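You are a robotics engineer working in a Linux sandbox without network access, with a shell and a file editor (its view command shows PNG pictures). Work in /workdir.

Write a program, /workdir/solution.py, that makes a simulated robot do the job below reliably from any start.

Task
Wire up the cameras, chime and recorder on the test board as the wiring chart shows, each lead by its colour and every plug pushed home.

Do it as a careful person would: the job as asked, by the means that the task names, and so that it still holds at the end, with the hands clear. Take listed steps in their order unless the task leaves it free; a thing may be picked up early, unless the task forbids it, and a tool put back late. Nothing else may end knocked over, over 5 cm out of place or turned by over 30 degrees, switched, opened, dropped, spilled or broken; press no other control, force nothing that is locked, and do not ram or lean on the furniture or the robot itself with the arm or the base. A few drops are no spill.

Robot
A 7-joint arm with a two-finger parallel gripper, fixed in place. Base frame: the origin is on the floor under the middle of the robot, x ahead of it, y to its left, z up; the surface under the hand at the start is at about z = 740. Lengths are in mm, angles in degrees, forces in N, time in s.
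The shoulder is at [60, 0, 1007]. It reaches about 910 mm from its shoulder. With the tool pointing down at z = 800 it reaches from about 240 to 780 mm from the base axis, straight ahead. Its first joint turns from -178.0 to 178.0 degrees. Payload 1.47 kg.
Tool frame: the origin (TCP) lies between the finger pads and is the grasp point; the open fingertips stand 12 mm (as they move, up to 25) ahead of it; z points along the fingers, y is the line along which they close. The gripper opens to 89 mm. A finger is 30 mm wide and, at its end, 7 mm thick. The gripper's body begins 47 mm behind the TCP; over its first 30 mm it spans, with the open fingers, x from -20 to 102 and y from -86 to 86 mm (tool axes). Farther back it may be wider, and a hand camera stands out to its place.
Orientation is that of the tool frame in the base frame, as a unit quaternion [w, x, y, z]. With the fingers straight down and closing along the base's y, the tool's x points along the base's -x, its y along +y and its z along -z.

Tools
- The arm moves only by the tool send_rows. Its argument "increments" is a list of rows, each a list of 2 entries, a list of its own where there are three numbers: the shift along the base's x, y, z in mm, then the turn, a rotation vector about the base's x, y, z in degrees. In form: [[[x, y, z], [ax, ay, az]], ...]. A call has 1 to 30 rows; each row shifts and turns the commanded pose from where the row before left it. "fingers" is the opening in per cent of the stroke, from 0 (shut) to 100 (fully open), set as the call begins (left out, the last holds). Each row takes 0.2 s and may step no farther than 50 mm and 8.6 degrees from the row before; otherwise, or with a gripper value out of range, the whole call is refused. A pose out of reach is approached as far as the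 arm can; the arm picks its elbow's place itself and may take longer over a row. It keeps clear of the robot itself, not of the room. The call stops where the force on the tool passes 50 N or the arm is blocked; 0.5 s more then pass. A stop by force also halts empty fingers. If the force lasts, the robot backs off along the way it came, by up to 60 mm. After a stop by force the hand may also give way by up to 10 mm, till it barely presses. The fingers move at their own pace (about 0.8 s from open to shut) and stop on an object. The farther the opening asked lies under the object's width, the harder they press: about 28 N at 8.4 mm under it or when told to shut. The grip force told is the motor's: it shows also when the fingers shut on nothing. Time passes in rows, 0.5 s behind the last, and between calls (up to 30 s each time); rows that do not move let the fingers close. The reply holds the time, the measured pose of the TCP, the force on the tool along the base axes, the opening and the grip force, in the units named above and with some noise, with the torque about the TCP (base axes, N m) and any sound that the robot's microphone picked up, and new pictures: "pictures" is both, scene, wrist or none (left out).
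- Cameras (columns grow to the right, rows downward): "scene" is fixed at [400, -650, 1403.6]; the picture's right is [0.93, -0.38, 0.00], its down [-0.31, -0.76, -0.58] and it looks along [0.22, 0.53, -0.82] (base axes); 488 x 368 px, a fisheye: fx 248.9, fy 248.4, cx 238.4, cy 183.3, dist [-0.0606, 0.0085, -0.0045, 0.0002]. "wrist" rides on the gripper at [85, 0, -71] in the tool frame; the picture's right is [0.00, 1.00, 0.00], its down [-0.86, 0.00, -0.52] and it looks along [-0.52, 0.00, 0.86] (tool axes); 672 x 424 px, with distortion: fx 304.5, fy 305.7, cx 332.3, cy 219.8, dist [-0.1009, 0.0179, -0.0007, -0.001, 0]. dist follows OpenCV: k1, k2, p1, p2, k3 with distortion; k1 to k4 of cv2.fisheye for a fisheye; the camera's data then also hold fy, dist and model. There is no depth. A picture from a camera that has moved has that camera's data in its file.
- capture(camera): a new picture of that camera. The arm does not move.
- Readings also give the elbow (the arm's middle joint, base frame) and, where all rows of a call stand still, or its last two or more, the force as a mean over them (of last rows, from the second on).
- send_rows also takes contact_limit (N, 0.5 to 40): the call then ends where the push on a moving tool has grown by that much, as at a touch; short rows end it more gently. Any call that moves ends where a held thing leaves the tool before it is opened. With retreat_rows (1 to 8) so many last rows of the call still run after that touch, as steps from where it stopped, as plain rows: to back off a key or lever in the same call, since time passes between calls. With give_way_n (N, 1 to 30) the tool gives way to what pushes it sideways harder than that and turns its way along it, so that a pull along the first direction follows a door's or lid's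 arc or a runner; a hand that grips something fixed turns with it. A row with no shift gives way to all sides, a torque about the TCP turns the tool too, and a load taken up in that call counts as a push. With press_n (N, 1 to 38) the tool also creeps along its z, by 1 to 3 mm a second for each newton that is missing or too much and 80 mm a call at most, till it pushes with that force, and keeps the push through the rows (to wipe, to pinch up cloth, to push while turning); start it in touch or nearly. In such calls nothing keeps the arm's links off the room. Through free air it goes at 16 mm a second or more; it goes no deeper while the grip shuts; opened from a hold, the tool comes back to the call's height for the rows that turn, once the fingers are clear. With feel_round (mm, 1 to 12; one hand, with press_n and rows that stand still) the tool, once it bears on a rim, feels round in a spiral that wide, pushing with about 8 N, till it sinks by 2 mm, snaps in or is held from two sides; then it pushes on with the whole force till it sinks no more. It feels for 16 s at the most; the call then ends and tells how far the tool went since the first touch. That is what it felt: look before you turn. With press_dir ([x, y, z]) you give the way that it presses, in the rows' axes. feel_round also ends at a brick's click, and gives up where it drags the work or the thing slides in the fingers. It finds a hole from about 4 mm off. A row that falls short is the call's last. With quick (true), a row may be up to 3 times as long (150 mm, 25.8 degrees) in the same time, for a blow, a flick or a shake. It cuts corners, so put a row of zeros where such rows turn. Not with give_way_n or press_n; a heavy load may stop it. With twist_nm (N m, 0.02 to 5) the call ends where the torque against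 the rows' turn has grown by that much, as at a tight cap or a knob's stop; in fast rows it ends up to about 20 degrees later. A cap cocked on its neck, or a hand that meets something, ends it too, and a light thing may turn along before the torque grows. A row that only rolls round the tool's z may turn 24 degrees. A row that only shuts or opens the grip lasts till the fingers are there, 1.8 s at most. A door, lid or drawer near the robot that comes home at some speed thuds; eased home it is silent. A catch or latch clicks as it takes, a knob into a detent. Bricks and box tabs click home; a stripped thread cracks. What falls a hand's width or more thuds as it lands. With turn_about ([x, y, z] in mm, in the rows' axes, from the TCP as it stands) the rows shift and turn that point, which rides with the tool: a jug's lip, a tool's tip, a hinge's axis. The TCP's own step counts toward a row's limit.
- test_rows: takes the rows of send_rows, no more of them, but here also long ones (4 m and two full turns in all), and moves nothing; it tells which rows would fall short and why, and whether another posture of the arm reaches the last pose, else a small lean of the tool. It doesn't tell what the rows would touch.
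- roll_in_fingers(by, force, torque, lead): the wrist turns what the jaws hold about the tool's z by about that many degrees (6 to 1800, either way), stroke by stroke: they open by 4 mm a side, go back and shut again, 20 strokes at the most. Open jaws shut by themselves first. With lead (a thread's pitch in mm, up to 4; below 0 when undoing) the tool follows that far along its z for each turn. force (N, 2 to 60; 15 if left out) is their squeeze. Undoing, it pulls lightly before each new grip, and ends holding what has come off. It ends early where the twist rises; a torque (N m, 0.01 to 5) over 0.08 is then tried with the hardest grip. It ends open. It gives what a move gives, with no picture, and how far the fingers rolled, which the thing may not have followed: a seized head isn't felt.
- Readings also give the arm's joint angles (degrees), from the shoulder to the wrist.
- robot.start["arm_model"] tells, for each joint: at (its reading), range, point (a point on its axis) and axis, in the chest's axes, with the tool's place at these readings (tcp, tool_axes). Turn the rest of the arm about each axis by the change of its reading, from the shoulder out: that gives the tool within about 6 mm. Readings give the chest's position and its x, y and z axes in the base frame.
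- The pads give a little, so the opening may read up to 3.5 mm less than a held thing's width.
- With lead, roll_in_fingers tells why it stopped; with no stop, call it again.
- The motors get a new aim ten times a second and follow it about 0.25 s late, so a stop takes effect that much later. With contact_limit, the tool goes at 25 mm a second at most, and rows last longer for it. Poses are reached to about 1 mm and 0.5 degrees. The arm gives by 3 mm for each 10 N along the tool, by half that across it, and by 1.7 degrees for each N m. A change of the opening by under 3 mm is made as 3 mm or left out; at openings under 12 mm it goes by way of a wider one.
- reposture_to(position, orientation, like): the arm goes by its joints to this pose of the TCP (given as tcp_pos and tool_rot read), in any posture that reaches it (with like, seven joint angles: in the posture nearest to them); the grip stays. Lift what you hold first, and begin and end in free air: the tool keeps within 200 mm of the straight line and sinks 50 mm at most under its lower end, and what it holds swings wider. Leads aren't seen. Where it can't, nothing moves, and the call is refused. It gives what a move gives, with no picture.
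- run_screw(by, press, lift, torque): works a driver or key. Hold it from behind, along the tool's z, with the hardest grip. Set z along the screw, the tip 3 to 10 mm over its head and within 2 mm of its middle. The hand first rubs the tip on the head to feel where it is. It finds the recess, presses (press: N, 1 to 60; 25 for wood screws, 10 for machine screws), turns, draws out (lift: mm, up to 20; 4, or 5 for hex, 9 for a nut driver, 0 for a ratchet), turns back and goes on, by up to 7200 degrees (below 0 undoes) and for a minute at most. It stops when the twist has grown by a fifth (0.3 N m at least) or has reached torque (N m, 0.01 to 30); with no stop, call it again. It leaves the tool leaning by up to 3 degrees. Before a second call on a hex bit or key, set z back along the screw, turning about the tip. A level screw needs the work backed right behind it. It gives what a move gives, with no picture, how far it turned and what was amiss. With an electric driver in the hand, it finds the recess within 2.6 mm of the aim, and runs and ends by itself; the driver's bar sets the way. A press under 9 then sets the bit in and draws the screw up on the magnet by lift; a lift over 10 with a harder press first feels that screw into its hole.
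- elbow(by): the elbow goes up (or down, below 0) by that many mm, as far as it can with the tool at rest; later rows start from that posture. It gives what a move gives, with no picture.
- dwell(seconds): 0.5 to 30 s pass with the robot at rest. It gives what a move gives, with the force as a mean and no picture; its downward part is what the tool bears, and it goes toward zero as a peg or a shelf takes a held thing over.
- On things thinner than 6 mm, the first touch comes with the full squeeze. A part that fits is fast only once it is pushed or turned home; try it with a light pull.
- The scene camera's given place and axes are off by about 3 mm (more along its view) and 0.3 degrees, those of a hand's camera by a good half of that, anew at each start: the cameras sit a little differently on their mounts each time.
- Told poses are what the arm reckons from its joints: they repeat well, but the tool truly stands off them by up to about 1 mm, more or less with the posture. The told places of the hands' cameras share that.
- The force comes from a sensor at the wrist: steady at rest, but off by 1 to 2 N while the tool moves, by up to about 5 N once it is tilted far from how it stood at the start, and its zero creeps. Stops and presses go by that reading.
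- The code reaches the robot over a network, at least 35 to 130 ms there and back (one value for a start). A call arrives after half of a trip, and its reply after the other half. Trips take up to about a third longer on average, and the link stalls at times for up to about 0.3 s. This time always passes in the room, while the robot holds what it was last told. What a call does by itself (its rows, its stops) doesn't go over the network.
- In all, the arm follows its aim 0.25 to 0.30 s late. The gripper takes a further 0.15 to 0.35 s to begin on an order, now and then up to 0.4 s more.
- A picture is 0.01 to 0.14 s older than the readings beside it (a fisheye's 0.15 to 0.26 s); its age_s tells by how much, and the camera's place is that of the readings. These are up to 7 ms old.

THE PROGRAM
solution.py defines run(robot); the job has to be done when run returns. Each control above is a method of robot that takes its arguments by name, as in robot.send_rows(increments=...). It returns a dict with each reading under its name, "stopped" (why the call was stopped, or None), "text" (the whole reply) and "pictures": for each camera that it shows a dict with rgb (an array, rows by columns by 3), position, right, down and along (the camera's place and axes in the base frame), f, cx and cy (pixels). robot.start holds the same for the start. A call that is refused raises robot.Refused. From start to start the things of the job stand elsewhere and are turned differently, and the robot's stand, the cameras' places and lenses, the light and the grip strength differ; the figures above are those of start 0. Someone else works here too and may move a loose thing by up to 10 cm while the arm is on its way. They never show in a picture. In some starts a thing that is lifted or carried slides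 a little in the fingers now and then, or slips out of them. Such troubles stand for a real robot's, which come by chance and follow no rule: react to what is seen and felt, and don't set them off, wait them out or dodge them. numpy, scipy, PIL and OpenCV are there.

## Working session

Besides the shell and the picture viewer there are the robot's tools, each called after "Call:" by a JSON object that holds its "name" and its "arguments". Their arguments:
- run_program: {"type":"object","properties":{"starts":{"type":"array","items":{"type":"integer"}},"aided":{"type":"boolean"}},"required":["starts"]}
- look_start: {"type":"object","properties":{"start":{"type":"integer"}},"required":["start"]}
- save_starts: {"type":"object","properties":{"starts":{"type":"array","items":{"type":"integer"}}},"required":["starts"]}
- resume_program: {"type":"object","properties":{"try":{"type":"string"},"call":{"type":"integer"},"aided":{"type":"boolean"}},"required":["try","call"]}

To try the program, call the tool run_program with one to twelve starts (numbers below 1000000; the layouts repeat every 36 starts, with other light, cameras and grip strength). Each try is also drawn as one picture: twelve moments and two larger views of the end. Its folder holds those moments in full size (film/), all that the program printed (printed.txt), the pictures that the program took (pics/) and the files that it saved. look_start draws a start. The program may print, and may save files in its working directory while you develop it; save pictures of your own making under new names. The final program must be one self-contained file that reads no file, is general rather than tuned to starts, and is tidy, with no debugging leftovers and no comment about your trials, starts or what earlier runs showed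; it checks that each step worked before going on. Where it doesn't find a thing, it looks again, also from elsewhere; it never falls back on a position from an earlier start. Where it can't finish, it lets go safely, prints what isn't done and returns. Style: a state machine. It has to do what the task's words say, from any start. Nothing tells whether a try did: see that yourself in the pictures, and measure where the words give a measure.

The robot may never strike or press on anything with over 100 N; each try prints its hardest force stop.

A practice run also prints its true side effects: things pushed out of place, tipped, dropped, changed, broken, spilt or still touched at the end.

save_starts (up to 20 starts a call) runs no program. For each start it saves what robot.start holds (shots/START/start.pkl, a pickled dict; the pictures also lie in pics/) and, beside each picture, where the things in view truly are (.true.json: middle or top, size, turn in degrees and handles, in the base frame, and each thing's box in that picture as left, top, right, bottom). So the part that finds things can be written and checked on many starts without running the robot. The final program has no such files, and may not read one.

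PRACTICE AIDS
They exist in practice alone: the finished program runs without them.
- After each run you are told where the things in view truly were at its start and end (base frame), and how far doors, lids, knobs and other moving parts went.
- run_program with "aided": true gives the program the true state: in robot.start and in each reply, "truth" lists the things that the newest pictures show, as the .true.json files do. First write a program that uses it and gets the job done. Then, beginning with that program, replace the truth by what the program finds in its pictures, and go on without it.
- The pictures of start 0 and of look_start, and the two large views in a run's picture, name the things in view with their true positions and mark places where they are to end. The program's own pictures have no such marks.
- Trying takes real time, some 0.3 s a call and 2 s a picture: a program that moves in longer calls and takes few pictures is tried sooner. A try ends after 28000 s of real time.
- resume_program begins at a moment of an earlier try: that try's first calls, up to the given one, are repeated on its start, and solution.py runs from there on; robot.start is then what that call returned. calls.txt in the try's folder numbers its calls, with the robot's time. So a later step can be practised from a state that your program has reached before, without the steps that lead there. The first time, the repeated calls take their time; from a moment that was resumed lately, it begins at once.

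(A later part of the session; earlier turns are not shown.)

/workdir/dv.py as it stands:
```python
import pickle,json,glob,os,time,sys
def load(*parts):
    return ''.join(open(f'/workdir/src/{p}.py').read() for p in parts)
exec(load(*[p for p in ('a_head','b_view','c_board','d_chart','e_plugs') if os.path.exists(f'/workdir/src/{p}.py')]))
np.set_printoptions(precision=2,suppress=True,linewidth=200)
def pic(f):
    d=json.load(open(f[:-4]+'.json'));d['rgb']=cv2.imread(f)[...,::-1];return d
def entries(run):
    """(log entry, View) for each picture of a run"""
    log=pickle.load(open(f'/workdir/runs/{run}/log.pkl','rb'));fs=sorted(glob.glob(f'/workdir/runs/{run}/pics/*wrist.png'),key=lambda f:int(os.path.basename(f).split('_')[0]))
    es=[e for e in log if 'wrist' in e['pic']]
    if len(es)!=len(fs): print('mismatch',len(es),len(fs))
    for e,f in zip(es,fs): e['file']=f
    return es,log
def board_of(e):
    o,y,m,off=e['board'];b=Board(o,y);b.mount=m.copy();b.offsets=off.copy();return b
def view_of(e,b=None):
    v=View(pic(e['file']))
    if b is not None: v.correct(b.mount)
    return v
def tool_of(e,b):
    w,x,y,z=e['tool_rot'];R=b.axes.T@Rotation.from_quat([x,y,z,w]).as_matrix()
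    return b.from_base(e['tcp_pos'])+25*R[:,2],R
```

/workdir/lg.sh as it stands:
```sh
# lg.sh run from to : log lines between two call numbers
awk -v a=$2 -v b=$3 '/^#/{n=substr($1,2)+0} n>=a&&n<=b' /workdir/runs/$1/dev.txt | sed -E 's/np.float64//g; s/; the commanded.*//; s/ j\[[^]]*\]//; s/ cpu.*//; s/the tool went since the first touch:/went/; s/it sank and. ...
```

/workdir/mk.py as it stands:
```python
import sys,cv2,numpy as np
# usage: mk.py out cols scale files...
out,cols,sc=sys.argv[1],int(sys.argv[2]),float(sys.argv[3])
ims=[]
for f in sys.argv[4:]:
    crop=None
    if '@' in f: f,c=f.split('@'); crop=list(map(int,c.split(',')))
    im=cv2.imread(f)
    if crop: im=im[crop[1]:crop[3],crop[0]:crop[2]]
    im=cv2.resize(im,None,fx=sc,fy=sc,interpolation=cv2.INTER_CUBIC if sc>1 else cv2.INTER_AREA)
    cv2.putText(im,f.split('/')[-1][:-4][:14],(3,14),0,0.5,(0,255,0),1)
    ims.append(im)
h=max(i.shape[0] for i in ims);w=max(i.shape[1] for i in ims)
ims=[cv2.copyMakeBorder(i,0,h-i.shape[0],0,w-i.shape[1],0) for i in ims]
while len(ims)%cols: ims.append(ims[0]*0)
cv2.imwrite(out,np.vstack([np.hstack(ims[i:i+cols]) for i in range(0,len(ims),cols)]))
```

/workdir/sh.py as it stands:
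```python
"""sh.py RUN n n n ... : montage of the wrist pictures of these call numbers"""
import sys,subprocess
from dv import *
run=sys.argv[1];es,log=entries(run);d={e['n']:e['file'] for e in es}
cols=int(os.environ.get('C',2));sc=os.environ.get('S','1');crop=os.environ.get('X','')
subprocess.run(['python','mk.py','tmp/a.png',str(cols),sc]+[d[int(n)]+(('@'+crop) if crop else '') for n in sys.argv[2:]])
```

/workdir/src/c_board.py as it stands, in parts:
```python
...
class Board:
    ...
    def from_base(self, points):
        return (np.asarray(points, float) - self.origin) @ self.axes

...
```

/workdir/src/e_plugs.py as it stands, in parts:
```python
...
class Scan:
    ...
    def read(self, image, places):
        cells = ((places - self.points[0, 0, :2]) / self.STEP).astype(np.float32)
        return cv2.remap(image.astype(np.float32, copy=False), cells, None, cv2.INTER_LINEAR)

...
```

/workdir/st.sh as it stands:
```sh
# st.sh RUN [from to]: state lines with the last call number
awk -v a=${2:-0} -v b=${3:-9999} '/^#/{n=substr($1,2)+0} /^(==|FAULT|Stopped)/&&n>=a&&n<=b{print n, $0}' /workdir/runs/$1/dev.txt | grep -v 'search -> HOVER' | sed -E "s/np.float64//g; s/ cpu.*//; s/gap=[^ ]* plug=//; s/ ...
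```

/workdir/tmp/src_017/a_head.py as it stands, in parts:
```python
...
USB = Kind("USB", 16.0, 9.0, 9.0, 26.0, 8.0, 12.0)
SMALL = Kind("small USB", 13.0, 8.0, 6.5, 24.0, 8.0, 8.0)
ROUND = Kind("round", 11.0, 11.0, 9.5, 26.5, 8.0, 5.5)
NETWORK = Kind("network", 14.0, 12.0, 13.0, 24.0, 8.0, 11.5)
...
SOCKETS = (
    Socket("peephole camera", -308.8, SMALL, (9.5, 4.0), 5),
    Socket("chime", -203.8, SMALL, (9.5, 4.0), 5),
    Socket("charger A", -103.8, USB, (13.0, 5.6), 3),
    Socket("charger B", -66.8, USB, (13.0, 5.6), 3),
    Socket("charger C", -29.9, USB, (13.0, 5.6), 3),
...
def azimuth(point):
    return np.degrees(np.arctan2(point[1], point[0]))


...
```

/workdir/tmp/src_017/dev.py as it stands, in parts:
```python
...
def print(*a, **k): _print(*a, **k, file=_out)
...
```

View /workdir/tmp/c.png

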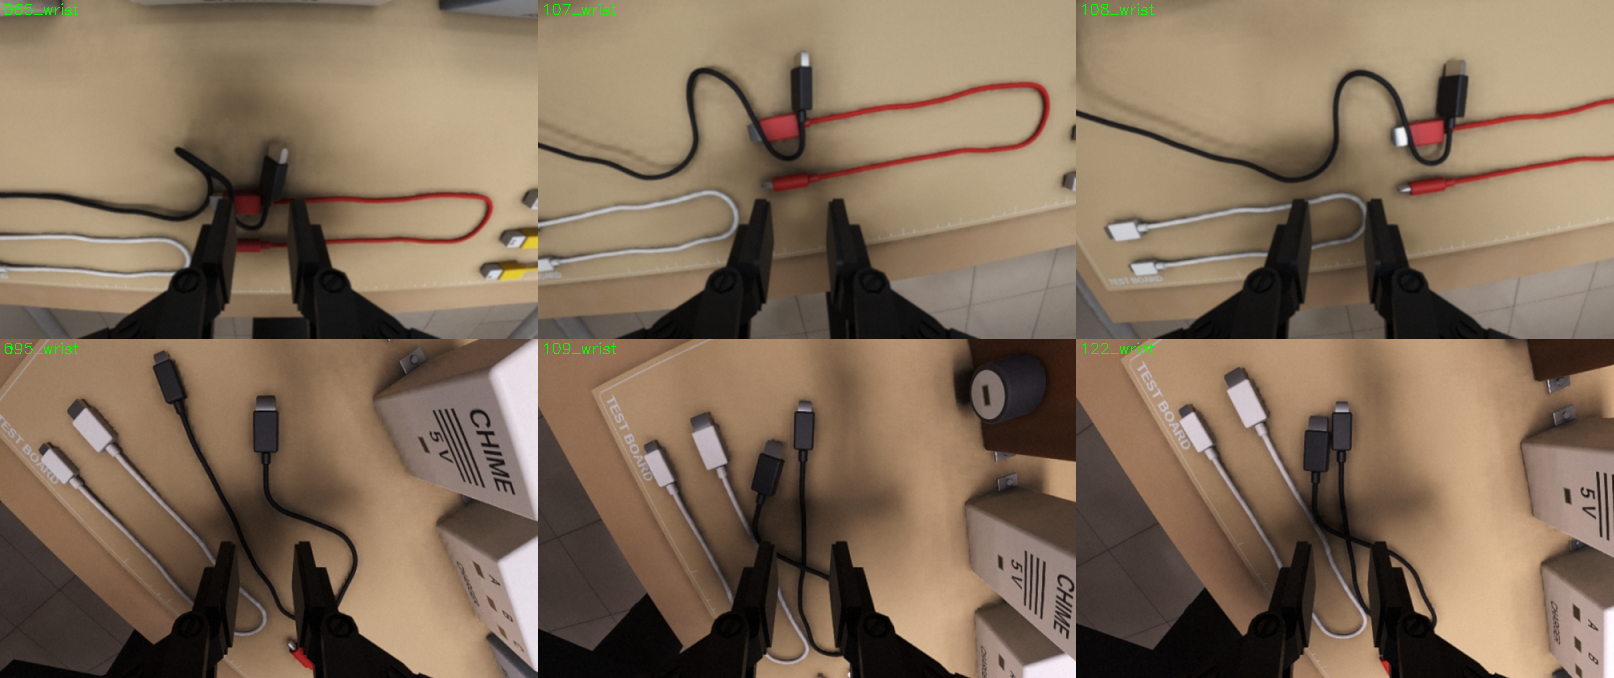

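```bash
cd /workdir && sh lg.sh 017_start32 182 200; cat > t34.py <<'E'
# how dropped plugs landed: truth at first picture(s) after each injected drop
from dv import *
for d in sorted(glob.glob(f'runs/{sys.argv[1]}_*')):
    log=pickle.load(open(d+'/log.pkl','rb'));lines=open(d+'/dev.txt').read().split('\n');n=0;out=[]
    for l in lines:
        if l.startswith('#'): n=int(l.split()[0][1:])
        if l.startswith('Stopped in INSERT: injected'):
            e=log[n];b=board_of(e);col,s=e['lead'];k={USB:'usb',SMALL:'small usb',ROUND:'round',NETWORK:'network'}[SOCKETS[s].kind]
            F,_=tool_of(e,b)
            for e2 in log[n+1:]:
                T=[t for t in e2.get('truth') or [] if t['name']==f'{col} {k} plug' and t['centre'][2]<775]
                if T and e2['pic']:
                    t=min(T,key=lambda t:np.linalg.norm(b.from_base(t['centre'])[:2]-F[:2]));c=b.from_base(t['centre'])
                    out.append(f"s{s} from{F.round(0)} h{e['joint angles'] and round(azimuth(tool_of(e,b)[1][:,0]))%360} -> {c.round(0)} yaw{round(t['yaw']+90-b.yaw)%360} tilt{t.get('tilt')}");break
    if out: print(d[5:]);print('  '+'\n  '.join(out))
E
python t34.py 022
```

```text
#182 t539 hover:765 F[231.9, -158.5, 60.6] A[180.2, 12.1, -0.2] w28.1 f[0, 0, 0] PIC
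== hover -> GRASP yellow s8 gap=0.5 plug=('network', [168.2, -158.6], (180.9), (0.86)) tilt=5
#184 t542 grasp:805 F[173.7, -157.9, 11.5] A[180.7, 12.2, -0.0] w28.1 f[-1, 0, -1]
#185 t543 grasp:806 F[173.5, -158.0, 5.3] A[180.9, 12.0, -0.1] w28.1 f[-1, 0, 1] row 5: LIM
#186 t545 grasp:810 F[172.5, -156.7, 5.8] A[180.9, 12.1, -0.0] w14.1 f[-2, 2, 1]
#187 t546 grasp:816 F[173.0, -157.8, 49.6] A[180.9, 12.1, 0.2] w14.1 f[-1, 0, 0]
== grasp -> LAY_DOWN yellow s8 gap=0.5 plug=('network', [168.2, -158.6], (180.9), (0.86)) tilt=12
#188 t547 lay_down:885 F[175.8, -154.7, 49.9] A[180.9, 12.1, 0.2] w0.0 f[-1, 0, 0] row 1: the held thing left the tool
Stopped in LAY_DOWN: stopped in row 1: the held thing left the tool
#189 t548 let_go:642 F[176.0, -154.6, 49.8] A[180.9, 12.1, 0.2] w28.1 f[0, 0, 0]
#190 t550 recover:900 F[175.4, -154.7, 61.3] A[180.7, 12.1, 0.1] w28.1 f[-1, 0, -1]
== recover -> RESIGHT yellow s8 gap=0.5 plug=('network', [168.2, -158.6], (180.9), (0.86)) tilt=12
#191 t551 resight:711 F[293.6, -120.2, 70.2] A[180.0, 12.1, -0.1] w28.1 f[0, 0, -1] PIC
#192 t557 resight:711 F[172.8, -120.6, 70.2] A[359.7, 12.1, -0.2] w28.1 f[0, 0, 0] PIC
== resight -> SEARCH yellow s8 gap=0.5 plug=('network', [168.2, -158.6], (180.9), (0.86)) tilt=12
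== search -> HOVER yellow s8 gap=0.5 plug=('network', [167.7, -198.7], (181.0), (0.86)) tilt=12
#193 t563 hover:765 F[230.6, -198.6, 60.6] A[179.8, 11.9, -0.2] w28.1 f[0, 0, -1] PIC
== hover -> GRASP yellow s8 gap=0.5 plug=('network', [168.2, -198.3], (179.9), (0.93)) tilt=12
#195 t566 grasp:805 F[173.4, -199.0, 11.4] A[179.8, 11.9, 0.1] w28.1 f[0, 0, 0]
#196 t568 grasp:806 F[173.3, -198.4, 3.0] A[179.8, 11.9, 0.1] w28.1 f[0, 0, 0] row 7: LIM
#197 t570 grasp:810 F[173.3, -198.4, 3.2] A[179.8, 11.9, -0.0] w14.1 f[0, 0, 0]
#198 t572 grasp:816 F[173.5, -198.9, 48.1] A[179.8, 11.9, 0.1] w14.1 f[0, 0, 0]
== grasp -> INSERT yellow s8 gap=0.5 plug=('network', [168.2, -198.3], (179.9), (0.93)) tilt=12
#199 t575 insert:829 F[233.1, -100.1, 45.5] A[90.2, 12.3, -0.0] w14.1 f[0, 0, 0]
#200 t578 insert:830 F[233.3, -32.8, 35.7] A[90.3, 12.2, -0.0] w14.1 f[0, 0, 0]
022_start0
  s3 from[-196.  -89.   45.] h136 -> [-258.  -66.    6.] yaw152 tilt90
  s0 from[-310. -109.   46.] h137 -> [-320.  -97.    4.] yaw161 tilt90
  s4 from[ -51. -109.   45.] h136 -> [-70. -97.   4.] yaw153 tilt90
  s5 from[ -13. -129.   45.] h135 -> [ -48. -133.    6.] yaw143 tilt90
  s2 from[-214. -130.   46.] h134 -> [-223. -116.    6.] yaw132 tilt85
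022_start10
  s3 from[-67. -33.  35.] h90 -> [-74. -73.  13.] yaw64 tilt67
  s5 from[ 51. -32.  33.] h90 -> [ 47. -30.   7.] yaw70 tilt85
  s1 from[-204.  -29.   36.] h90 -> [-202.  -22.    4.] yaw97 tilt90
  s9 from[322. -36.  36.] h90 -> [318. -36.   9.] yaw82 tilt81
022_start16
  s0 from[-308.  -30.   38.] h90 -> [-307.  -23.    5.] yaw109 tilt90
  s4 from[-30. -33.  34.] h90 -> [-27. -22.   6.] yaw103 tilt89
  s6 from[ 99. -36.  33.] h90 -> [101. -26.   8.] yaw106 tilt90
  s7 from[144. -37.  38.] h90 -> [149. -35.   8.] yaw98 tilt86
  s8 from[232. -36.  42.] h90 -> [242. -29.   7.] yaw88 tilt82
022_start2
  s1 from[-247. -149.   46.] h128 -> [-256. -137.    4.] yaw146 tilt90
  s6 from[136. -89.  45.] h135 -> [128. -81.   6.] yaw166 tilt90
022_start22
  s3 from[ -66. -100.   45.] h90 -> [-60. -95.  10.] yaw263 tilt88
022_start3
  s0 from[-309. -100.   45.] h90 -> [-308.  -81.    3.] yaw135 tilt89
  s4 from[ -30. -100.   44.] h90 -> [-49. -84.   4.] yaw110 tilt89
  s2 from[-104. -100.   45.] h90 -> [-107.  -88.    3.] yaw84 tilt90
  s7 from[ 144. -100.   43.] h90 -> [137. -76.   5.] yaw122 tilt89
  s8 from[ 233. -100.   45.] h90 -> [226. -90.   9.] yaw82 tilt94
022_start4
  s3 from[-327.  -79.   45.] h181 -> [-336.  -79.    5.] yaw181 tilt90
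  s0 from[-327. -119.   46.] h180 -> [-337. -118.    5.] yaw181 tilt90
  s4 from[ -77. -117.   46.] h180 -> [ -85. -116.    5.] yaw179 tilt90
  s5 from[ -78. -158.   47.] h180 -> [ -87. -158.    7.] yaw180 tilt90
  s2 from[-326. -159.   46.] h181 -> [-336. -157.    5.] yaw182 tilt90
  s1 from[-293. -199.   46.] h167 -> [-301. -192.    5.] yaw181 tilt90
  s6 from[173. -78.  46.] h180 -> [162. -76.   7.] yaw179 tilt90
  s9 from[ 155. -109.   50.] h137 -> [149. -93.   7.] yaw133 tilt88
```

```bash
cd /workdir && sh st.sh 022_start10 40 130 | head -48; echo; sh st.sh 022_start2 125 235 | head -50
```

```text
42 grasp -> INSERT black s3 USB, [-331.3, -78.4], 180.0, 0.95 t3
42 FAULT drop, 3
45 Stopped in INSERT: injected drop
48 recover -> RESIGHT black s3 USB, [-331.3, -78.4], 180.0, 0.95 t3
50 resight -> SEARCH black s3 USB, [-331.3, -78.4], 180.0, 0.95 t3
51 hover -> GRASP black s0 small USB, [-319.5, -116.8], 182.7, 0.95 t3
57 grasp -> INSERT black s0 small USB, [-319.5, -116.8], 182.7, 0.95 t5
65 insert -> CHECK black s0 small USB, [-319.5, -116.8], 182.7, 0.95 t5
67 check -> SEARCH black s0 small USB, [-319.5, -116.8], 182.7, 0.95 t5
73 search -> SEARCH black s0 small USB, [-319.5, -116.8], 182.7, 0.95 t5
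74 hover -> GRASP black s3 USB, [-73.6, -75.1], 86.1, 0.87 t5
79 grasp -> RECOVER black s3 USB, [-73.6, -75.1], 86.1, 0.87 t22.0
81 recover -> RESIGHT black s3 USB, [-73.6, -75.1], 86.1, 0.87 t22.0
83 resight -> SEARCH black s3 USB, [-73.6, -75.1], 86.1, 0.87 t22.0
84 hover -> SEARCH black s3 small USB, [-126.7, -72.0], 74.2, 0.62 t22.0
85 hover -> GRASP black s3 USB, [-77.1, -70.6], 80.2, 0.9 t22.0
89 grasp -> RECOVER black s3 USB, [-77.1, -70.6], 80.2, 0.9 t22.0
91 recover -> RESIGHT black s3 USB, [-77.1, -70.6], 80.2, 0.9 t22.0
93 resight -> SEARCH black s3 USB, [-77.1, -70.6], 80.2, 0.9 t22.0
94 hover -> SEARCH black s3 small USB, [-133.0, -70.3], 79.6, 0.62 t22.0
95 hover -> GRASP black s3 USB, [-81.7, -70.5], 76.6, 0.87 t22.0
100 grasp -> RECOVER black s3 USB, [-81.7, -70.5], 76.6, 0.87 t22.0
102 recover -> RESIGHT black s3 USB, [-81.7, -70.5], 76.6, 0.87 t22.0
104 resight -> SEARCH black s3 USB, [-81.7, -70.5], 76.6, 0.87 t22.0
105 hover -> SEARCH black s3 small USB, [-96.5, -115.3], 246.9, 0.66 t22.0
106 hover -> GRASP black s3 USB, [-83.8, -71.6], 74.9, 0.89 t22.0
111 grasp -> RECOVER black s3 USB, [-83.8, -71.6], 74.9, 0.89 t22.0
113 recover -> RESIGHT black s3 USB, [-83.8, -71.6], 74.9, 0.89 t22.0
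115 resight -> SEARCH black s3 USB, [-83.8, -71.6], 74.9, 0.89 t22.0
116 hover -> SEARCH black s3 small USB, [-139.5, -69.7], 85.7, 0.63 t22.0
117 hover -> GRASP black s3 USB, [-85.7, -71.4], 74.1, 0.88 t22.0
122 grasp -> RECOVER black s3 USB, [-85.7, -71.4], 74.1, 0.88 t22.0
124 recover -> RESIGHT black s3 USB, [-85.7, -71.4], 74.1, 0.88 t22.0
126 resight -> SEARCH black s3 USB, [-85.7, -71.4], 74.1, 0.88 t22.0
127 hover -> SEARCH black s3 small USB, [-141.3, -68.9], 87.2, 0.64 t22.0
128 hover -> GRASP black s3 USB, [-88.1, -72.6], 73.5, 0.88 t22.0

125 insert -> CHECK white s2 USB, [-331.2, -157.3], 180.1, 0.93 t3
127 check -> SEARCH white s2 USB, [-331.2, -157.3], 180.1, 0.93 t3
128 hover -> SEARCH white s2 small USB, [-332.3, -197.7], 181.0, 0.92 t3
129 hover -> GRASP white s1 small USB, [-295.5, -196.4], 166.4, 0.94 t3
135 grasp -> INSERT white s1 small USB, [-295.5, -196.4], 166.4, 0.94 t5
135 FAULT drop, 1
137 Stopped in INSERT: injected drop
139 recover -> RESIGHT white s1 small USB, [-295.5, -196.4], 166.4, 0.94 t5
141 resight -> SEARCH white s1 small USB, [-295.5, -196.4], 166.4, 0.94 t5
142 hover -> SEARCH white s1 USB, [172.2, -178.2], 184.0, 0.65 t5
143 hover -> SEARCH white s1 small USB, [-375.5, -215.8], 184.2, 0.66 t5
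144 hover -> SEARCH white s1 small USB, [-341.6, -217.0], -6.5, 0.62 t5
145 hover -> SEARCH white s1 small USB, [-370.1, -216.5], 183.6, 0.64 t5
146 hover -> SEARCH white s1 small USB, [-341.0, -216.8], -6.3, 0.61 t5
147 hover -> GRASP white s1 small USB, [-371.0, -216.5], 183.7, 0.63 t5
152 grasp -> RECOVER white s1 small USB, [-371.0, -216.5], 183.7, 0.63 t5
154 recover -> RESIGHT white s1 small USB, [-371.0, -216.5], 183.7, 0.63 t5
156 resight -> SEARCH white s1 small USB, [-371.0, -216.5], 183.7, 0.63 t5
157 hover -> SEARCH white s1 small USB, [-341.0, -216.8], -6.1, 0.63 t5
158 hover -> SEARCH white s1 small USB, [-370.0, -216.1], 183.6, 0.63 t5
159 hover -> SEARCH white s1 small USB, [-341.1, -216.8], -6.3, 0.61 t5
160 hover -> SEARCH white s1 small USB, [-370.2, -216.4], 183.7, 0.63 t5
161 hover -> SEARCH white s1 small USB, [-340.8, -216.9], -6.3, 0.61 t5
162 hover -> GRASP white s1 small USB, [-371.0, -216.5], 183.8, 0.64 t5
167 grasp -> RECOVER white s1 small USB, [-371.0, -216.5], 183.8, 0.64 t5
169 recover -> RESIGHT white s1 small USB, [-371.0, -216.5], 183.8, 0.64 t5
171 resight -> SEARCH white s1 small USB, [-371.0, -216.5], 183.8, 0.64 t5
172 hover -> SEARCH white s1 small USB, [-341.1, -216.8], -6.3, 0.62 t5
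173 hover -> SEARCH white s1 small USB, [-370.0, -216.3], 183.9, 0.63 t5
174 hover -> SEARCH white s1 small USB, [-341.1, -216.6], -6.4, 0.63 t5
175 hover -> SEARCH white s1 small USB, [-369.8, -216.5], 183.7, 0.64 t5
176 hover -> SEARCH white s1 small USB, [-341.0, -216.8], -6.1, 0.63 t5
177 hover -> GRASP white s1 small USB, [-371.0, -216.6], 183.6, 0.64 t5
182 grasp -> RECOVER white s1 small USB, [-371.0, -216.6], 183.6, 0.64 t5
184 recover -> RESIGHT white s1 small USB, [-371.0, -216.6], 183.6, 0.64 t5
186 resight -> SEARCH white s1 small USB, [-371.0, -216.6], 183.6, 0.64 t5
187 hover -> SEARCH white s1 small USB, [-341.1, -216.8], -6.1, 0.62 t5
188 hover -> SEARCH white s1 small USB, [-370.1, -216.5], 183.6, 0.65 t5
189 hover -> SEARCH white s1 small USB, [-341.0, -217.0], -6.4, 0.62 t5
190 hover -> SEARCH white s1 small USB, [-370.1, -216.6], 183.6, 0.64 t5
191 hover -> SEARCH white s1 small USB, [-341.3, -216.5], -6.1, 0.62 t5
192 hover -> GRASP white s1 small USB, [-371.0, -216.5], 183.5, 0.64 t5
197 grasp -> RECOVER white s1 small USB, [-371.0, -216.5], 183.5, 0.64 t5
199 recover -> RESIGHT white s1 small USB, [-371.0, -216.5], 183.5, 0.64 t5
201 resight -> SEARCH white s1 small USB, [-371.0, -216.5], 183.5, 0.64 t5
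202 hover -> SEARCH white s1 small USB, [-340.7, -216.8], -6.1, 0.63 t5
203 hover -> SEARCH white s1 small USB, [-369.9, -216.4], 184.0, 0.65 t5
204 hover -> SEARCH white s1 small USB, [-341.1, -217.0], -6.3, 0.63 t5
205 hover -> SEARCH white s1 small USB, [-370.2, -216.6], 183.6, 0.64 t5
206 hover -> SEARCH white s1 small USB, [-341.1, -217.0], -6.1, 0.62 t5
```

```bash
cd /workdir && sh lg.sh 022_start10 74 80; sh lg.sh 022_start10 85 90;  grep -n "FAULT" runs/022_start10/dev.txt runs/022_start16/dev.txt| head -20; sh st.sh 022_start16 60 140 | head -30
```

```text
#74 t253 hover:796 F[-78.9, -136.4, 60.6] A[84.9, 12.0, -0.2] w27.2 f[0, 0, 0] PIC
== hover -> GRASP black s3 gap=-0.7 plug=('USB', [-73.6, -75.1], (86.1), (0.87)) tilt=5
#75 t256 grasp:846 F[-73.4, -78.0, 60.9] A[85.9, 22.1, -0.0] w27.2 f[0, 0, 0]
#76 t258 grasp:847 F[-73.9, -78.3, 21.4] A[85.9, 22.1, 0.1] w27.2 f[0, 0, 1]
#77 t260 grasp:848 F[-73.9, -77.9, 7.8] A[85.9, 22.1, 0.1] w26.9 f[1, 0, 2] row 10: LIM
#78 t261 grasp:857 F[-73.9, -78.1, 8.0] A[85.9, 22.1, 0.1] w26.9 f[0, 0, 1]
#79 t263 grasp:860 F[-73.9, -78.1, 7.9] A[85.9, 22.1, 0.1] w17.7 f[0, 0, 0]
== grasp -> RECOVER black s3 gap=-0.7 plug=('USB', [-73.6, -75.1], (86.1), (0.87)) tilt=22.0
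#80 t264 let_go:670 F[-73.9, -78.1, 8.9] A[85.9, 22.1, 0.1] w27.2 f[0, 0, 0]
#85 t282 hover:796 F[-74.0, -135.4, 60.3] A[91.6, 12.0, -0.0] w27.2 f[0, 0, 0] PIC
== hover -> GRASP black s3 gap=-0.7 plug=('USB', [-77.1, -70.6], (80.2), (0.9)) tilt=22.0
#86 t284 grasp:846 F[-77.2, -73.4, 60.3] A[80.5, 21.8, -0.2] w27.2 f[0, 0, 1]
#87 t286 grasp:847 F[-77.3, -74.2, 20.8] A[80.1, 22.0, -0.2] w27.2 f[0, 0, 0]
#88 t289 grasp:848 F[-76.9, -73.6, 5.8] A[80.2, 21.9, -0.2] w27.2 f[0, 0, 1] row 10: LIM
#89 t291 grasp:860 F[-77.9, -73.9, 6.0] A[80.2, 21.9, -0.2] w18.4 f[0, 0, 1]
== grasp -> RECOVER black s3 gap=-0.7 plug=('USB', [-77.1, -70.6], (80.2), (0.9)) tilt=22.0
#90 t292 let_go:670 F[-77.6, -73.9, 6.0] A[80.2, 21.9, -0.2] w27.9 f[0, 0, 0]
runs/022_start10/dev.txt:51:FAULT ('drop', 3)
runs/022_start10/dev.txt:242:FAULT ('drop', 5)
runs/022_start10/dev.txt:331:FAULT ('drop', 1)
runs/022_start10/dev.txt:453:FAULT ('drop', 9)
runs/022_start16/dev.txt:98:FAULT ('drop', 0)
runs/022_start16/dev.txt:161:FAULT ('drop', 4)
runs/022_start16/dev.txt:293:FAULT ('drop', 6)
runs/022_start16/dev.txt:373:FAULT ('drop', 7)
runs/022_start16/dev.txt:480:FAULT ('drop', 8)
62 grasp -> INSERT black s3 USB, [-330.7, -77.6], 180.0, 0.95 t3
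70 insert -> CHECK black s3 USB, [-330.7, -77.6], 180.0, 0.95 t3
72 check -> SEARCH black s3 USB, [-330.7, -77.6], 180.0, 0.95 t3
73 hover -> GRASP black s0 small USB, [-319.3, -116.4], 181.9, 0.96 t3
89 grasp -> INSERT black s0 small USB, [-319.3, -116.4], 181.9, 0.96 t15
89 FAULT drop, 0
92 Stopped in INSERT: injected drop
95 recover -> RESIGHT black s0 small USB, [-319.3, -116.4], 181.9, 0.96 t15
97 resight -> SEARCH black s0 small USB, [-319.3, -116.4], 181.9, 0.96 t15
103 search -> SEARCH black s0 small USB, [-319.3, -116.4], 181.9, 0.96 t15
109 search -> SEARCH black s0 small USB, [-319.3, -116.4], 181.9, 0.96 t15
110 hover -> SEARCH black s0 small USB, [-58.3, -42.9], -20.5, 0.63 t15
111 hover -> SEARCH black s0 small USB, [-123.7, -37.3], 98.1, 0.64 t15
112 hover -> SEARCH black s0 small USB, [-81.3, -154.0], 182.1, 0.6 t15
113 hover -> SEARCH black s0 small USB, [-66.2, -35.9], -22.4, 0.64 t15
119 search -> SEARCH black s0 small USB, [-66.2, -35.9], -22.4, 0.64 t15
120 hover -> SEARCH black s0 small USB, [-77.9, -40.9], -22.6, 0.65 t15
121 hover -> SEARCH black s0 small USB, [-63.9, -48.6], -23.8, 0.61 t15
122 hover -> SEARCH black s0 small USB, [-123.5, -37.1], 97.4, 0.63 t15
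123 hover -> GRASP red s4 USB, [-80.8, -116.5], 179.2, 0.96 t15
129 grasp -> INSERT red s4 USB, [-80.8, -116.5], 179.2, 0.96 t3
129 FAULT drop, 4
132 Stopped in INSERT: injected drop
135 recover -> RESIGHT red s4 USB, [-80.8, -116.5], 179.2, 0.96 t3
137 resight -> SEARCH red s4 USB, [-80.8, -116.5], 179.2, 0.96 t3
138 hover -> GRASP red s5 round, [-81.4, -157.3], 179.8, 0.96 t3
```

```bash
cd /workdir && sh st.sh 022_start4 300 530 | grep -v -E "resight|recover ->" | head -50; echo;  sh st.sh 022_start35 190 380 | grep -v -E "resight -> SEARCH|recover ->"| head -50
```

```text
303 grasp -> INSERT blue s6 network, [167.2, -118.2], 179.9, 0.96 t3
311 insert -> CHECK blue s6 network, [167.2, -118.2], 179.9, 0.96 t3
313 check -> SEARCH blue s6 network, [167.2, -118.2], 179.9, 0.96 t3
314 hover -> SEARCH blue s6 network, [163.9, -75.6], 177.8, 0.94 t3
315 hover -> GRASP blue s9 network, [152.0, -65.9], 136.6, 0.96 t3
320 grasp -> LAY_DOWN blue s9 network, [152.0, -65.9], 136.6, 0.96 t22.0
324 lay_down -> RESIGHT blue s9 network, [152.0, -65.9], 136.6, 0.96 t22.0
327 hover -> GRASP blue s9 network, [151.6, -105.3], 136.8, 0.96 t22.0
340 grasp -> INSERT blue s9 network, [151.6, -105.3], 136.8, 0.96 t19
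340 FAULT drop, 9
341 Stopped in INSERT: injected drop
351 search -> SEARCH blue s9 network, [151.6, -105.3], 136.8, 0.96 t19
352 hover -> GRASP blue s9 network, [151.0, -95.0], 132.4, 0.96 t19
357 grasp -> LAY_DOWN blue s9 network, [151.0, -95.0], 132.4, 0.96 t22.0
361 lay_down -> RESIGHT blue s9 network, [151.0, -95.0], 132.4, 0.96 t22.0
364 hover -> GRASP blue s9 network, [152.2, -107.7], 133.3, 0.96 t22.0
378 grasp -> INSERT blue s9 network, [152.2, -107.7], 133.3, 0.96 t20
389 Stopped in INSERT: stopped in row 4: the force on the tool changed by as much as was asked; the commanded 
395 lay_down -> RESIGHT blue s9 network, [152.2, -107.7], 133.3, 0.96 t20
399 find_board -> BRACE blue s9 network, [152.2, -107.7], 133.3, 0.96 t20
412 brace -> READ_CHART blue s9 network, [152.2, -107.7], 133.3, 0.96 t20
412 read_chart -> SURVEY blue s9 network, [152.2, -107.7], 133.3, 0.96 t20
419 survey -> SEARCH blue s9 network, [152.2, -107.7], 133.3, 0.96 t20
425 search -> SEARCH blue s9 network, [152.2, -107.7], 133.3, 0.96 t20
426 hover -> GRASP blue s9 network, [159.5, -94.0], 136.4, 0.95 t20
431 grasp -> LAY_DOWN blue s9 network, [159.5, -94.0], 136.4, 0.95 t22.0
435 lay_down -> RESIGHT blue s9 network, [159.5, -94.0], 136.4, 0.95 t22.0
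438 hover -> GRASP blue s9 network, [159.8, -105.9], 137.1, 0.95 t22.0
452 grasp -> INSERT blue s9 network, [159.8, -105.9], 137.1, 0.95 t20
472 insert -> RECOVER blue s9 network, [159.8, -105.9], 137.1, 0.95 t20
478 lay_down -> RESIGHT blue s9 network, [159.8, -105.9], 137.1, 0.95 t20
481 hover -> GRASP blue s9 network, [161.9, -105.4], 138.4, 0.96 t20
495 grasp -> INSERT blue s9 network, [161.9, -105.4], 138.4, 0.96 t20
515 insert -> RECOVER blue s9 network, [161.9, -105.4], 138.4, 0.96 t20
519 lay_down -> RESIGHT blue s9 network, [161.9, -105.4], 138.4, 0.96 t20
521 finish -> DONE blue s9 network, [161.9, -105.4], 138.4, 0.96 t20

192 grasp -> INSERT blue s9 network, [147.4, -120.6], 152.5, 0.95 t12
192 FAULT board2
194 Stopped in INSERT: stopped in row 14: the force on the tool changed by as much as was asked; the commanded
200 lay_down -> RESIGHT blue s9 network, [147.4, -120.6], 152.5, 0.95 t12
202 resight -> FIND_BOARD blue s9 network, [147.4, -120.6], 152.5, 0.95 t12
204 find_board -> BRACE blue s9 network, [147.4, -120.6], 152.5, 0.95 t12
217 brace -> READ_CHART blue s9 network, [147.4, -120.6], 152.5, 0.95 t12
217 read_chart -> SURVEY blue s9 network, [147.4, -120.6], 152.5, 0.95 t12
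224 survey -> SEARCH blue s9 network, [147.4, -120.6], 152.5, 0.95 t12
230 search -> SEARCH blue s9 network, [147.4, -120.6], 152.5, 0.95 t12
231 hover -> GRASP blue s9 network, [119.0, -111.7], 151.6, 0.92 t12
237 grasp -> INSERT blue s9 network, [119.0, -111.7], 151.6, 0.92 t12
248 Stopped in INSERT: stopped in row 3: the force on the tool changed by as much as was asked; the commanded 
254 lay_down -> RESIGHT blue s9 network, [119.0, -111.7], 151.6, 0.92 t12
256 resight -> FIND_BOARD blue s9 network, [119.0, -111.7], 151.6, 0.92 t12
258 find_board -> BRACE blue s9 network, [119.0, -111.7], 151.6, 0.92 t12
271 brace -> READ_CHART blue s9 network, [119.0, -111.7], 151.6, 0.92 t12
271 read_chart -> SURVEY blue s9 network, [119.0, -111.7], 151.6, 0.92 t12
278 survey -> SEARCH blue s9 network, [119.0, -111.7], 151.6, 0.92 t12
284 search -> SEARCH blue s9 network, [119.0, -111.7], 151.6, 0.92 t12
285 hover -> GRASP blue s9 network, [159.4, -95.6], 139.4, 0.87 t12
289 grasp -> RECOVER blue s9 network, [159.4, -95.6], 139.4, 0.87 t22.0
299 search -> SEARCH blue s9 network, [159.4, -95.6], 139.4, 0.87 t22.0
300 hover -> GRASP blue s9 network, [159.1, -94.9], 138.6, 0.87 t22.0
304 grasp -> RECOVER blue s9 network, [159.1, -94.9], 138.6, 0.87 t22.0
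314 search -> SEARCH blue s9 network, [159.1, -94.9], 138.6, 0.87 t22.0
315 hover -> GRASP blue s9 network, [159.2, -95.4], 138.4, 0.86 t22.0
319 grasp -> RECOVER blue s9 network, [159.2, -95.4], 138.4, 0.86 t22.0
329 search -> SEARCH blue s9 network, [159.2, -95.4], 138.4, 0.86 t22.0
330 hover -> GRASP blue s9 network, [159.3, -95.5], 139.0, 0.87 t22.0
334 grasp -> RECOVER blue s9 network, [159.3, -95.5], 139.0, 0.87 t22.0
344 search -> SEARCH blue s9 network, [159.3, -95.5], 139.0, 0.87 t22.0
345 hover -> GRASP blue s9 network, [159.5, -95.7], 138.9, 0.87 t22.0
349 grasp -> RECOVER blue s9 network, [159.5, -95.7], 138.9, 0.87 t22.0
359 search -> SEARCH blue s9 network, [159.5, -95.7], 138.9, 0.87 t22.0
360 hover -> GRASP blue s9 network, [159.1, -96.1], 138.6, 0.87 t22.0
364 grasp -> RECOVER blue s9 network, [159.1, -96.1], 138.6, 0.87 t22.0
368 search -> INSPECT blue s9 network, [159.1, -96.1], 138.6, 0.87 t22.0
372 inspect -> FINISH blue s9 network, [159.1, -96.1], 138.6, 0.87 t22.0
374 finish -> DONE blue s9 network, [159.1, -96.1], 138.6, 0.87 t22.0
```

```bash
cd /workdir && sh lg.sh 022_start4 378 396 | cut -c1-130; sh lg.sh 022_start4 453 473 | cut -c1-130; echo; sh lg.sh 022_start35 238 256 | cut -c1-130;  sh lg.sh 022_start35 286 290 | cut -c1-130; python sh.py 022_start4 364 426 && cp tmp/a.png tmp/b.png && python sh.py 022_start35 231 285 && python mk.py tmp/c.png 1 1 tmp/b.png tmp/a.png
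```

```text
#378 t1001 grasp:862 F[155.4, -111.0, 50.7] A[133.2, 20.4, -0.2] w14.0 f[0, 0, 0]
== grasp -> INSERT blue s9 gap=-0.8 plug=('network', [152.2, -107.7], (133.3), (0.96)) tilt=20
#379 t1003 insert:921 F[321.8, -99.2, 46.7] A[90.0, 20.3, -0.2] w14.0 f[-1, 0, 0]
#380 t1006 insert:923 F[323.0, -33.2, 37.3] A[90.2, 20.1, -0.3] w14.0 f[0, 0, 0]
#381 t1008 press:562 F[322.8, -22.5, 38.0] A[90.3, 20.0, 0.0] w14.0 f[-3, -7, 2]
#382 t1009 press:562 F[322.7, -22.3, 38.3] A[90.2, 19.4, 0.2] w14.0 f[-5, -15, 4]
#383 t1011 press:562 F[322.7, -21.9, 38.3] A[90.2, 19.5, 0.1] w14.0 f[-5, -19, 4]
#384 t1013 press:562 F[322.6, -21.5, 38.3] A[90.1, 19.5, 0.0] w14.0 f[-5, -24, 4]
#385 t1014 press:562 F[322.4, -21.2, 38.1] A[89.9, 19.9, -0.0] w14.0 f[-4, -25, 3]
#386 t1016 press:562 F[321.7, -21.6, 37.9] A[89.5, 20.7, -0.3] w14.0 f[4, -8, -2]
#387 t1018 press:562 F[321.8, -21.7, 38.0] A[89.4, 20.5, -0.3] w14.0 f[4, -2, -4]
#388 t1019 insert:927 F[318.1, -39.5, 38.2] A[89.7, 20.9, -0.1] w14.0 f[4, 6, -7]
#389 t1021 insert:923 F[319.0, -38.7, 38.3] A[90.6, 20.0, 0.3] w14.0 f[1, 2, -1] row 4: LIM
Stopped in INSERT: stopped in row 4: the force on the tool changed by as much as was asked
#390 t1022 recover:975 F[319.0, -64.7, 38.5] A[90.7, 19.8, 0.4] w14.0 f[0, 0, -1]
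#391 t1024 recover:977 F[318.6, -64.7, 60.6] A[90.6, 19.9, 0.3] w14.0 f[0, 0, -1]
== recover -> LAY_DOWN blue s9 gap=-0.8 plug=('network', [152.2, -107.7], (133.3), (0.96)) tilt=20
#392 t1026 lay_down:885 F[154.9, -111.0, 24.8] A[133.4, 20.0, 0.3] w14.0 f[0, 0, 0]
#393 t1029 lay_down:886 F[155.6, -111.1, 6.0] A[133.3, 20.0, -0.2] w14.0 f[0, 0, 0] row 12: LIM
#394 t1031 let_go:670 F[155.7, -111.2, 6.0] A[133.4, 19.9, -0.2] w28.0 f[0, 0, 0]
#395 t1032 rise:828 F[154.8, -111.5, 59.5] A[133.4, 20.0, -0.3] w28.0 f[0, 0, 0]
== lay_down -> RESIGHT blue s9 gap=-0.8 plug=('network', [152.2, -107.7], (133.3), (0.96)) tilt=20
#396 t1034 resight:742 F[203.1, -120.3, 70.5] A[179.8, 12.1, 0.3] w28.0 f[0, 0, 0] PIC
#453 t1175 insert:921 F[322.4, -99.2, 47.1] A[90.0, 20.2, -0.0] w14.0 f[0, 0, 0]
#454 t1178 insert:923 F[322.5, -33.1, 37.2] A[90.1, 20.2, -0.1] w14.0 f[0, 0, -1]
#455 t1180 press:562 F[323.7, -27.9, 37.0] A[90.1, 19.6, -0.0] w14.0 f[-3, -10, 2]
#456 t1181 press:562 F[323.6, -27.8, 37.2] A[90.1, 19.2, 0.1] w14.0 f[-5, -16, 3]
#457 t1183 press:562 F[323.6, -27.8, 36.9] A[90.0, 19.5, 0.2] w14.0 f[-5, -22, 4]
#458 t1185 press:562 F[323.5, -27.8, 36.9] A[89.9, 19.5, 0.1] w14.0 f[-5, -26, 4]
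#459 t1186 press:562 F[323.5, -27.7, 36.6] A[89.7, 20.5, 0.2] w14.0 f[-3, -26, 3]
#460 t1188 press:562 F[318.0, -29.0, 40.8] A[89.7, 21.2, -0.1] w14.0 f[0, -5, 0]
#461 t1190 press:562 F[317.0, -28.7, 43.0] A[90.1, 20.3, 0.0] w14.0 f[0, -1, -1]
#462 t1191 insert:927 F[317.1, -45.5, 42.2] A[90.1, 20.4, 0.1] w14.0 f[0, 0, -1]
#463 t1193 insert:923 F[322.4, -32.6, 37.0] A[90.1, 19.9, -0.0] w14.0 f[0, 0, 0]
#464 t1206 press:562 F[322.9, -23.9, 40.8] A[89.8, 17.9, -0.3] w14.0 f[0, -2, 0] went [2.8, 3.3, 3.3] row 3: sank
#465 t1208 press:562 F[323.0, -23.8, 40.1] A[90.1, 19.6, -0.2] w14.0 f[-2, -7, 1]
#466 t1210 press:562 F[322.9, -23.8, 40.1] A[89.7, 19.4, -0.1] w14.0 f[-5, -17, 4]
#467 t1212 press:562 F[322.8, -23.5, 39.9] A[89.9, 19.9, -0.1] w14.0 f[-5, -21, 4]
#468 t1213 press:562 F[322.8, -23.4, 40.0] A[89.6, 19.7, -0.1] w14.0 f[-3, -21, 2]
#469 t1215 press:562 F[322.8, -23.3, 39.8] A[89.5, 19.5, -0.0] w14.0 f[-5, -28, 4]
#470 t1216 press:562 F[321.8, -24.3, 39.3] A[89.1, 21.2, -0.4] w14.0 f[4, -6, -3]
#471 t1218 press:562 F[321.7, -24.5, 40.0] A[89.1, 20.2, -0.4] w14.0 f[4, -1, -4]
#472 t1220 insert:927 F[317.4, -41.9, 43.1] A[89.6, 20.7, -0.4] w14.0 f[0, 0, 0]
== insert -> RECOVER blue s9 gap=-0.8 plug=('network', [159.8, -105.9], (137.1), (0.95)) tilt=20
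#473 t1221 recover:975 F[317.6, -66.4, 42.9] A[89.6, 20.7, -0.4] w14.0 f[0, 0, 0]

#238 t608 insert:921 F[323.6, -100.5, 50.2] A[90.0, 11.9, 0.2] w14.4 f[0, 0, 0]
#239 t612 insert:923 F[322.7, -33.2, 40.3] A[90.0, 11.9, 0.2] w14.4 f[0, 0, 0]
#240 t613 press:562 F[323.1, -27.4, 38.1] A[89.9, 11.2, 0.3] w14.4 f[-2, -9, 1]
#241 t615 press:562 F[323.2, -27.0, 37.9] A[90.0, 11.8, 0.5] w14.4 f[-2, -15, 4]
#242 t617 press:562 F[323.0, -22.7, 38.2] A[89.6, 11.8, 0.5] w14.0 f[-3, -21, 5]
#243 t618 press:562 F[323.1, -22.4, 38.1] A[89.6, 11.8, 0.6] w14.0 f[-3, -24, 5]
#244 t620 press:562 F[323.1, -22.2, 38.3] A[89.5, 11.5, 0.5] w14.0 f[-1, -26, 3]
#245 t622 press:562 F[322.8, -22.2, 37.7] A[89.3, 13.1, -0.0] w14.0 f[6, -1, -8]
#246 t623 press:562 F[322.9, -22.3, 37.9] A[89.5, 12.7, 0.1] w14.0 f[3, 0, -5]
#247 t625 insert:927 F[320.4, -40.6, 38.2] A[90.2, 12.8, -0.1] w14.0 f[1, 7, -8]
#248 t626 insert:923 F[320.6, -39.5, 38.7] A[90.1, 11.7, 0.3] w14.0 f[1, 5, -3] row 3: LIM
Stopped in INSERT: stopped in row 3: the force on the tool changed by as much as was asked
#249 t628 recover:975 F[320.3, -67.3, 38.8] A[90.0, 11.5, 0.5] w14.0 f[0, 0, 0]
#250 t629 recover:977 F[319.8, -67.9, 61.2] A[90.1, 11.4, 0.5] w14.0 f[0, 0, 0]
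== recover -> LAY_DOWN blue s9 gap=-1.2 plug=('network', [119.0, -111.7], (151.6), (0.92)) tilt=12
#251 t632 lay_down:885 F[154.1, -110.4, 24.7] A[151.3, 11.9, 0.0] w14.0 f[0, 0, 0]
#252 t634 lay_down:886 F[154.5, -110.2, 5.5] A[151.3, 12.0, -0.2] w14.0 f[0, 0, 1] row 12: LIM
#253 t636 let_go:670 F[154.5, -110.2, 5.5] A[151.3, 12.0, -0.2] w27.3 f[0, 0, 1]
#254 t637 rise:828 F[154.5, -110.6, 59.9] A[151.3, 11.9, -0.1] w27.3 f[0, 0, 0]
== lay_down -> RESIGHT blue s9 gap=-1.2 plug=('network', [119.0, -111.7], (151.6), (0.92)) tilt=12
#255 t639 resight:742 F[203.2, -119.8, 69.7] A[180.2, 12.1, 0.1] w27.3 f[0, 0, 0] PIC
#256 t644 resight:742 F[83.1, -120.5, 69.7] A[0.1, 12.2, 0.2] w27.3 f[0, 0, 1] PIC
== resight -> FIND_BOARD blue s9 gap=-1.2 plug=('network', [119.0, -111.7], (151.6), (0.92)) tilt=12
#286 t731 grasp:846 F[163.0, -97.8, 58.7] A[139.3, 21.6, -0.1] w28.1 f[0, 0, 1]
#287 t733 grasp:847 F[162.1, -97.9, 20.7] A[139.3, 22.3, 0.1] w28.1 f[0, 0, 0]
#288 t736 grasp:848 F[162.5, -97.9, 5.7] A[139.4, 22.2, 0.1] w28.1 f[0, -1, 1] row 10: LIM
#289 t737 grasp:860 F[162.5, -97.9, 5.9] A[139.4, 22.2, 0.1] w18.3 f[1, 0, 1]
== grasp -> RECOVER blue s9 gap=-1.2 plug=('network', [159.4, -95.6], (139.4), (0.87)) tilt=22.0
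#290 t739 let_go:670 F[162.5, -97.9, 5.8] A[139.4, 22.2, 0.1] w28.1 f[0, 0, 0]
```

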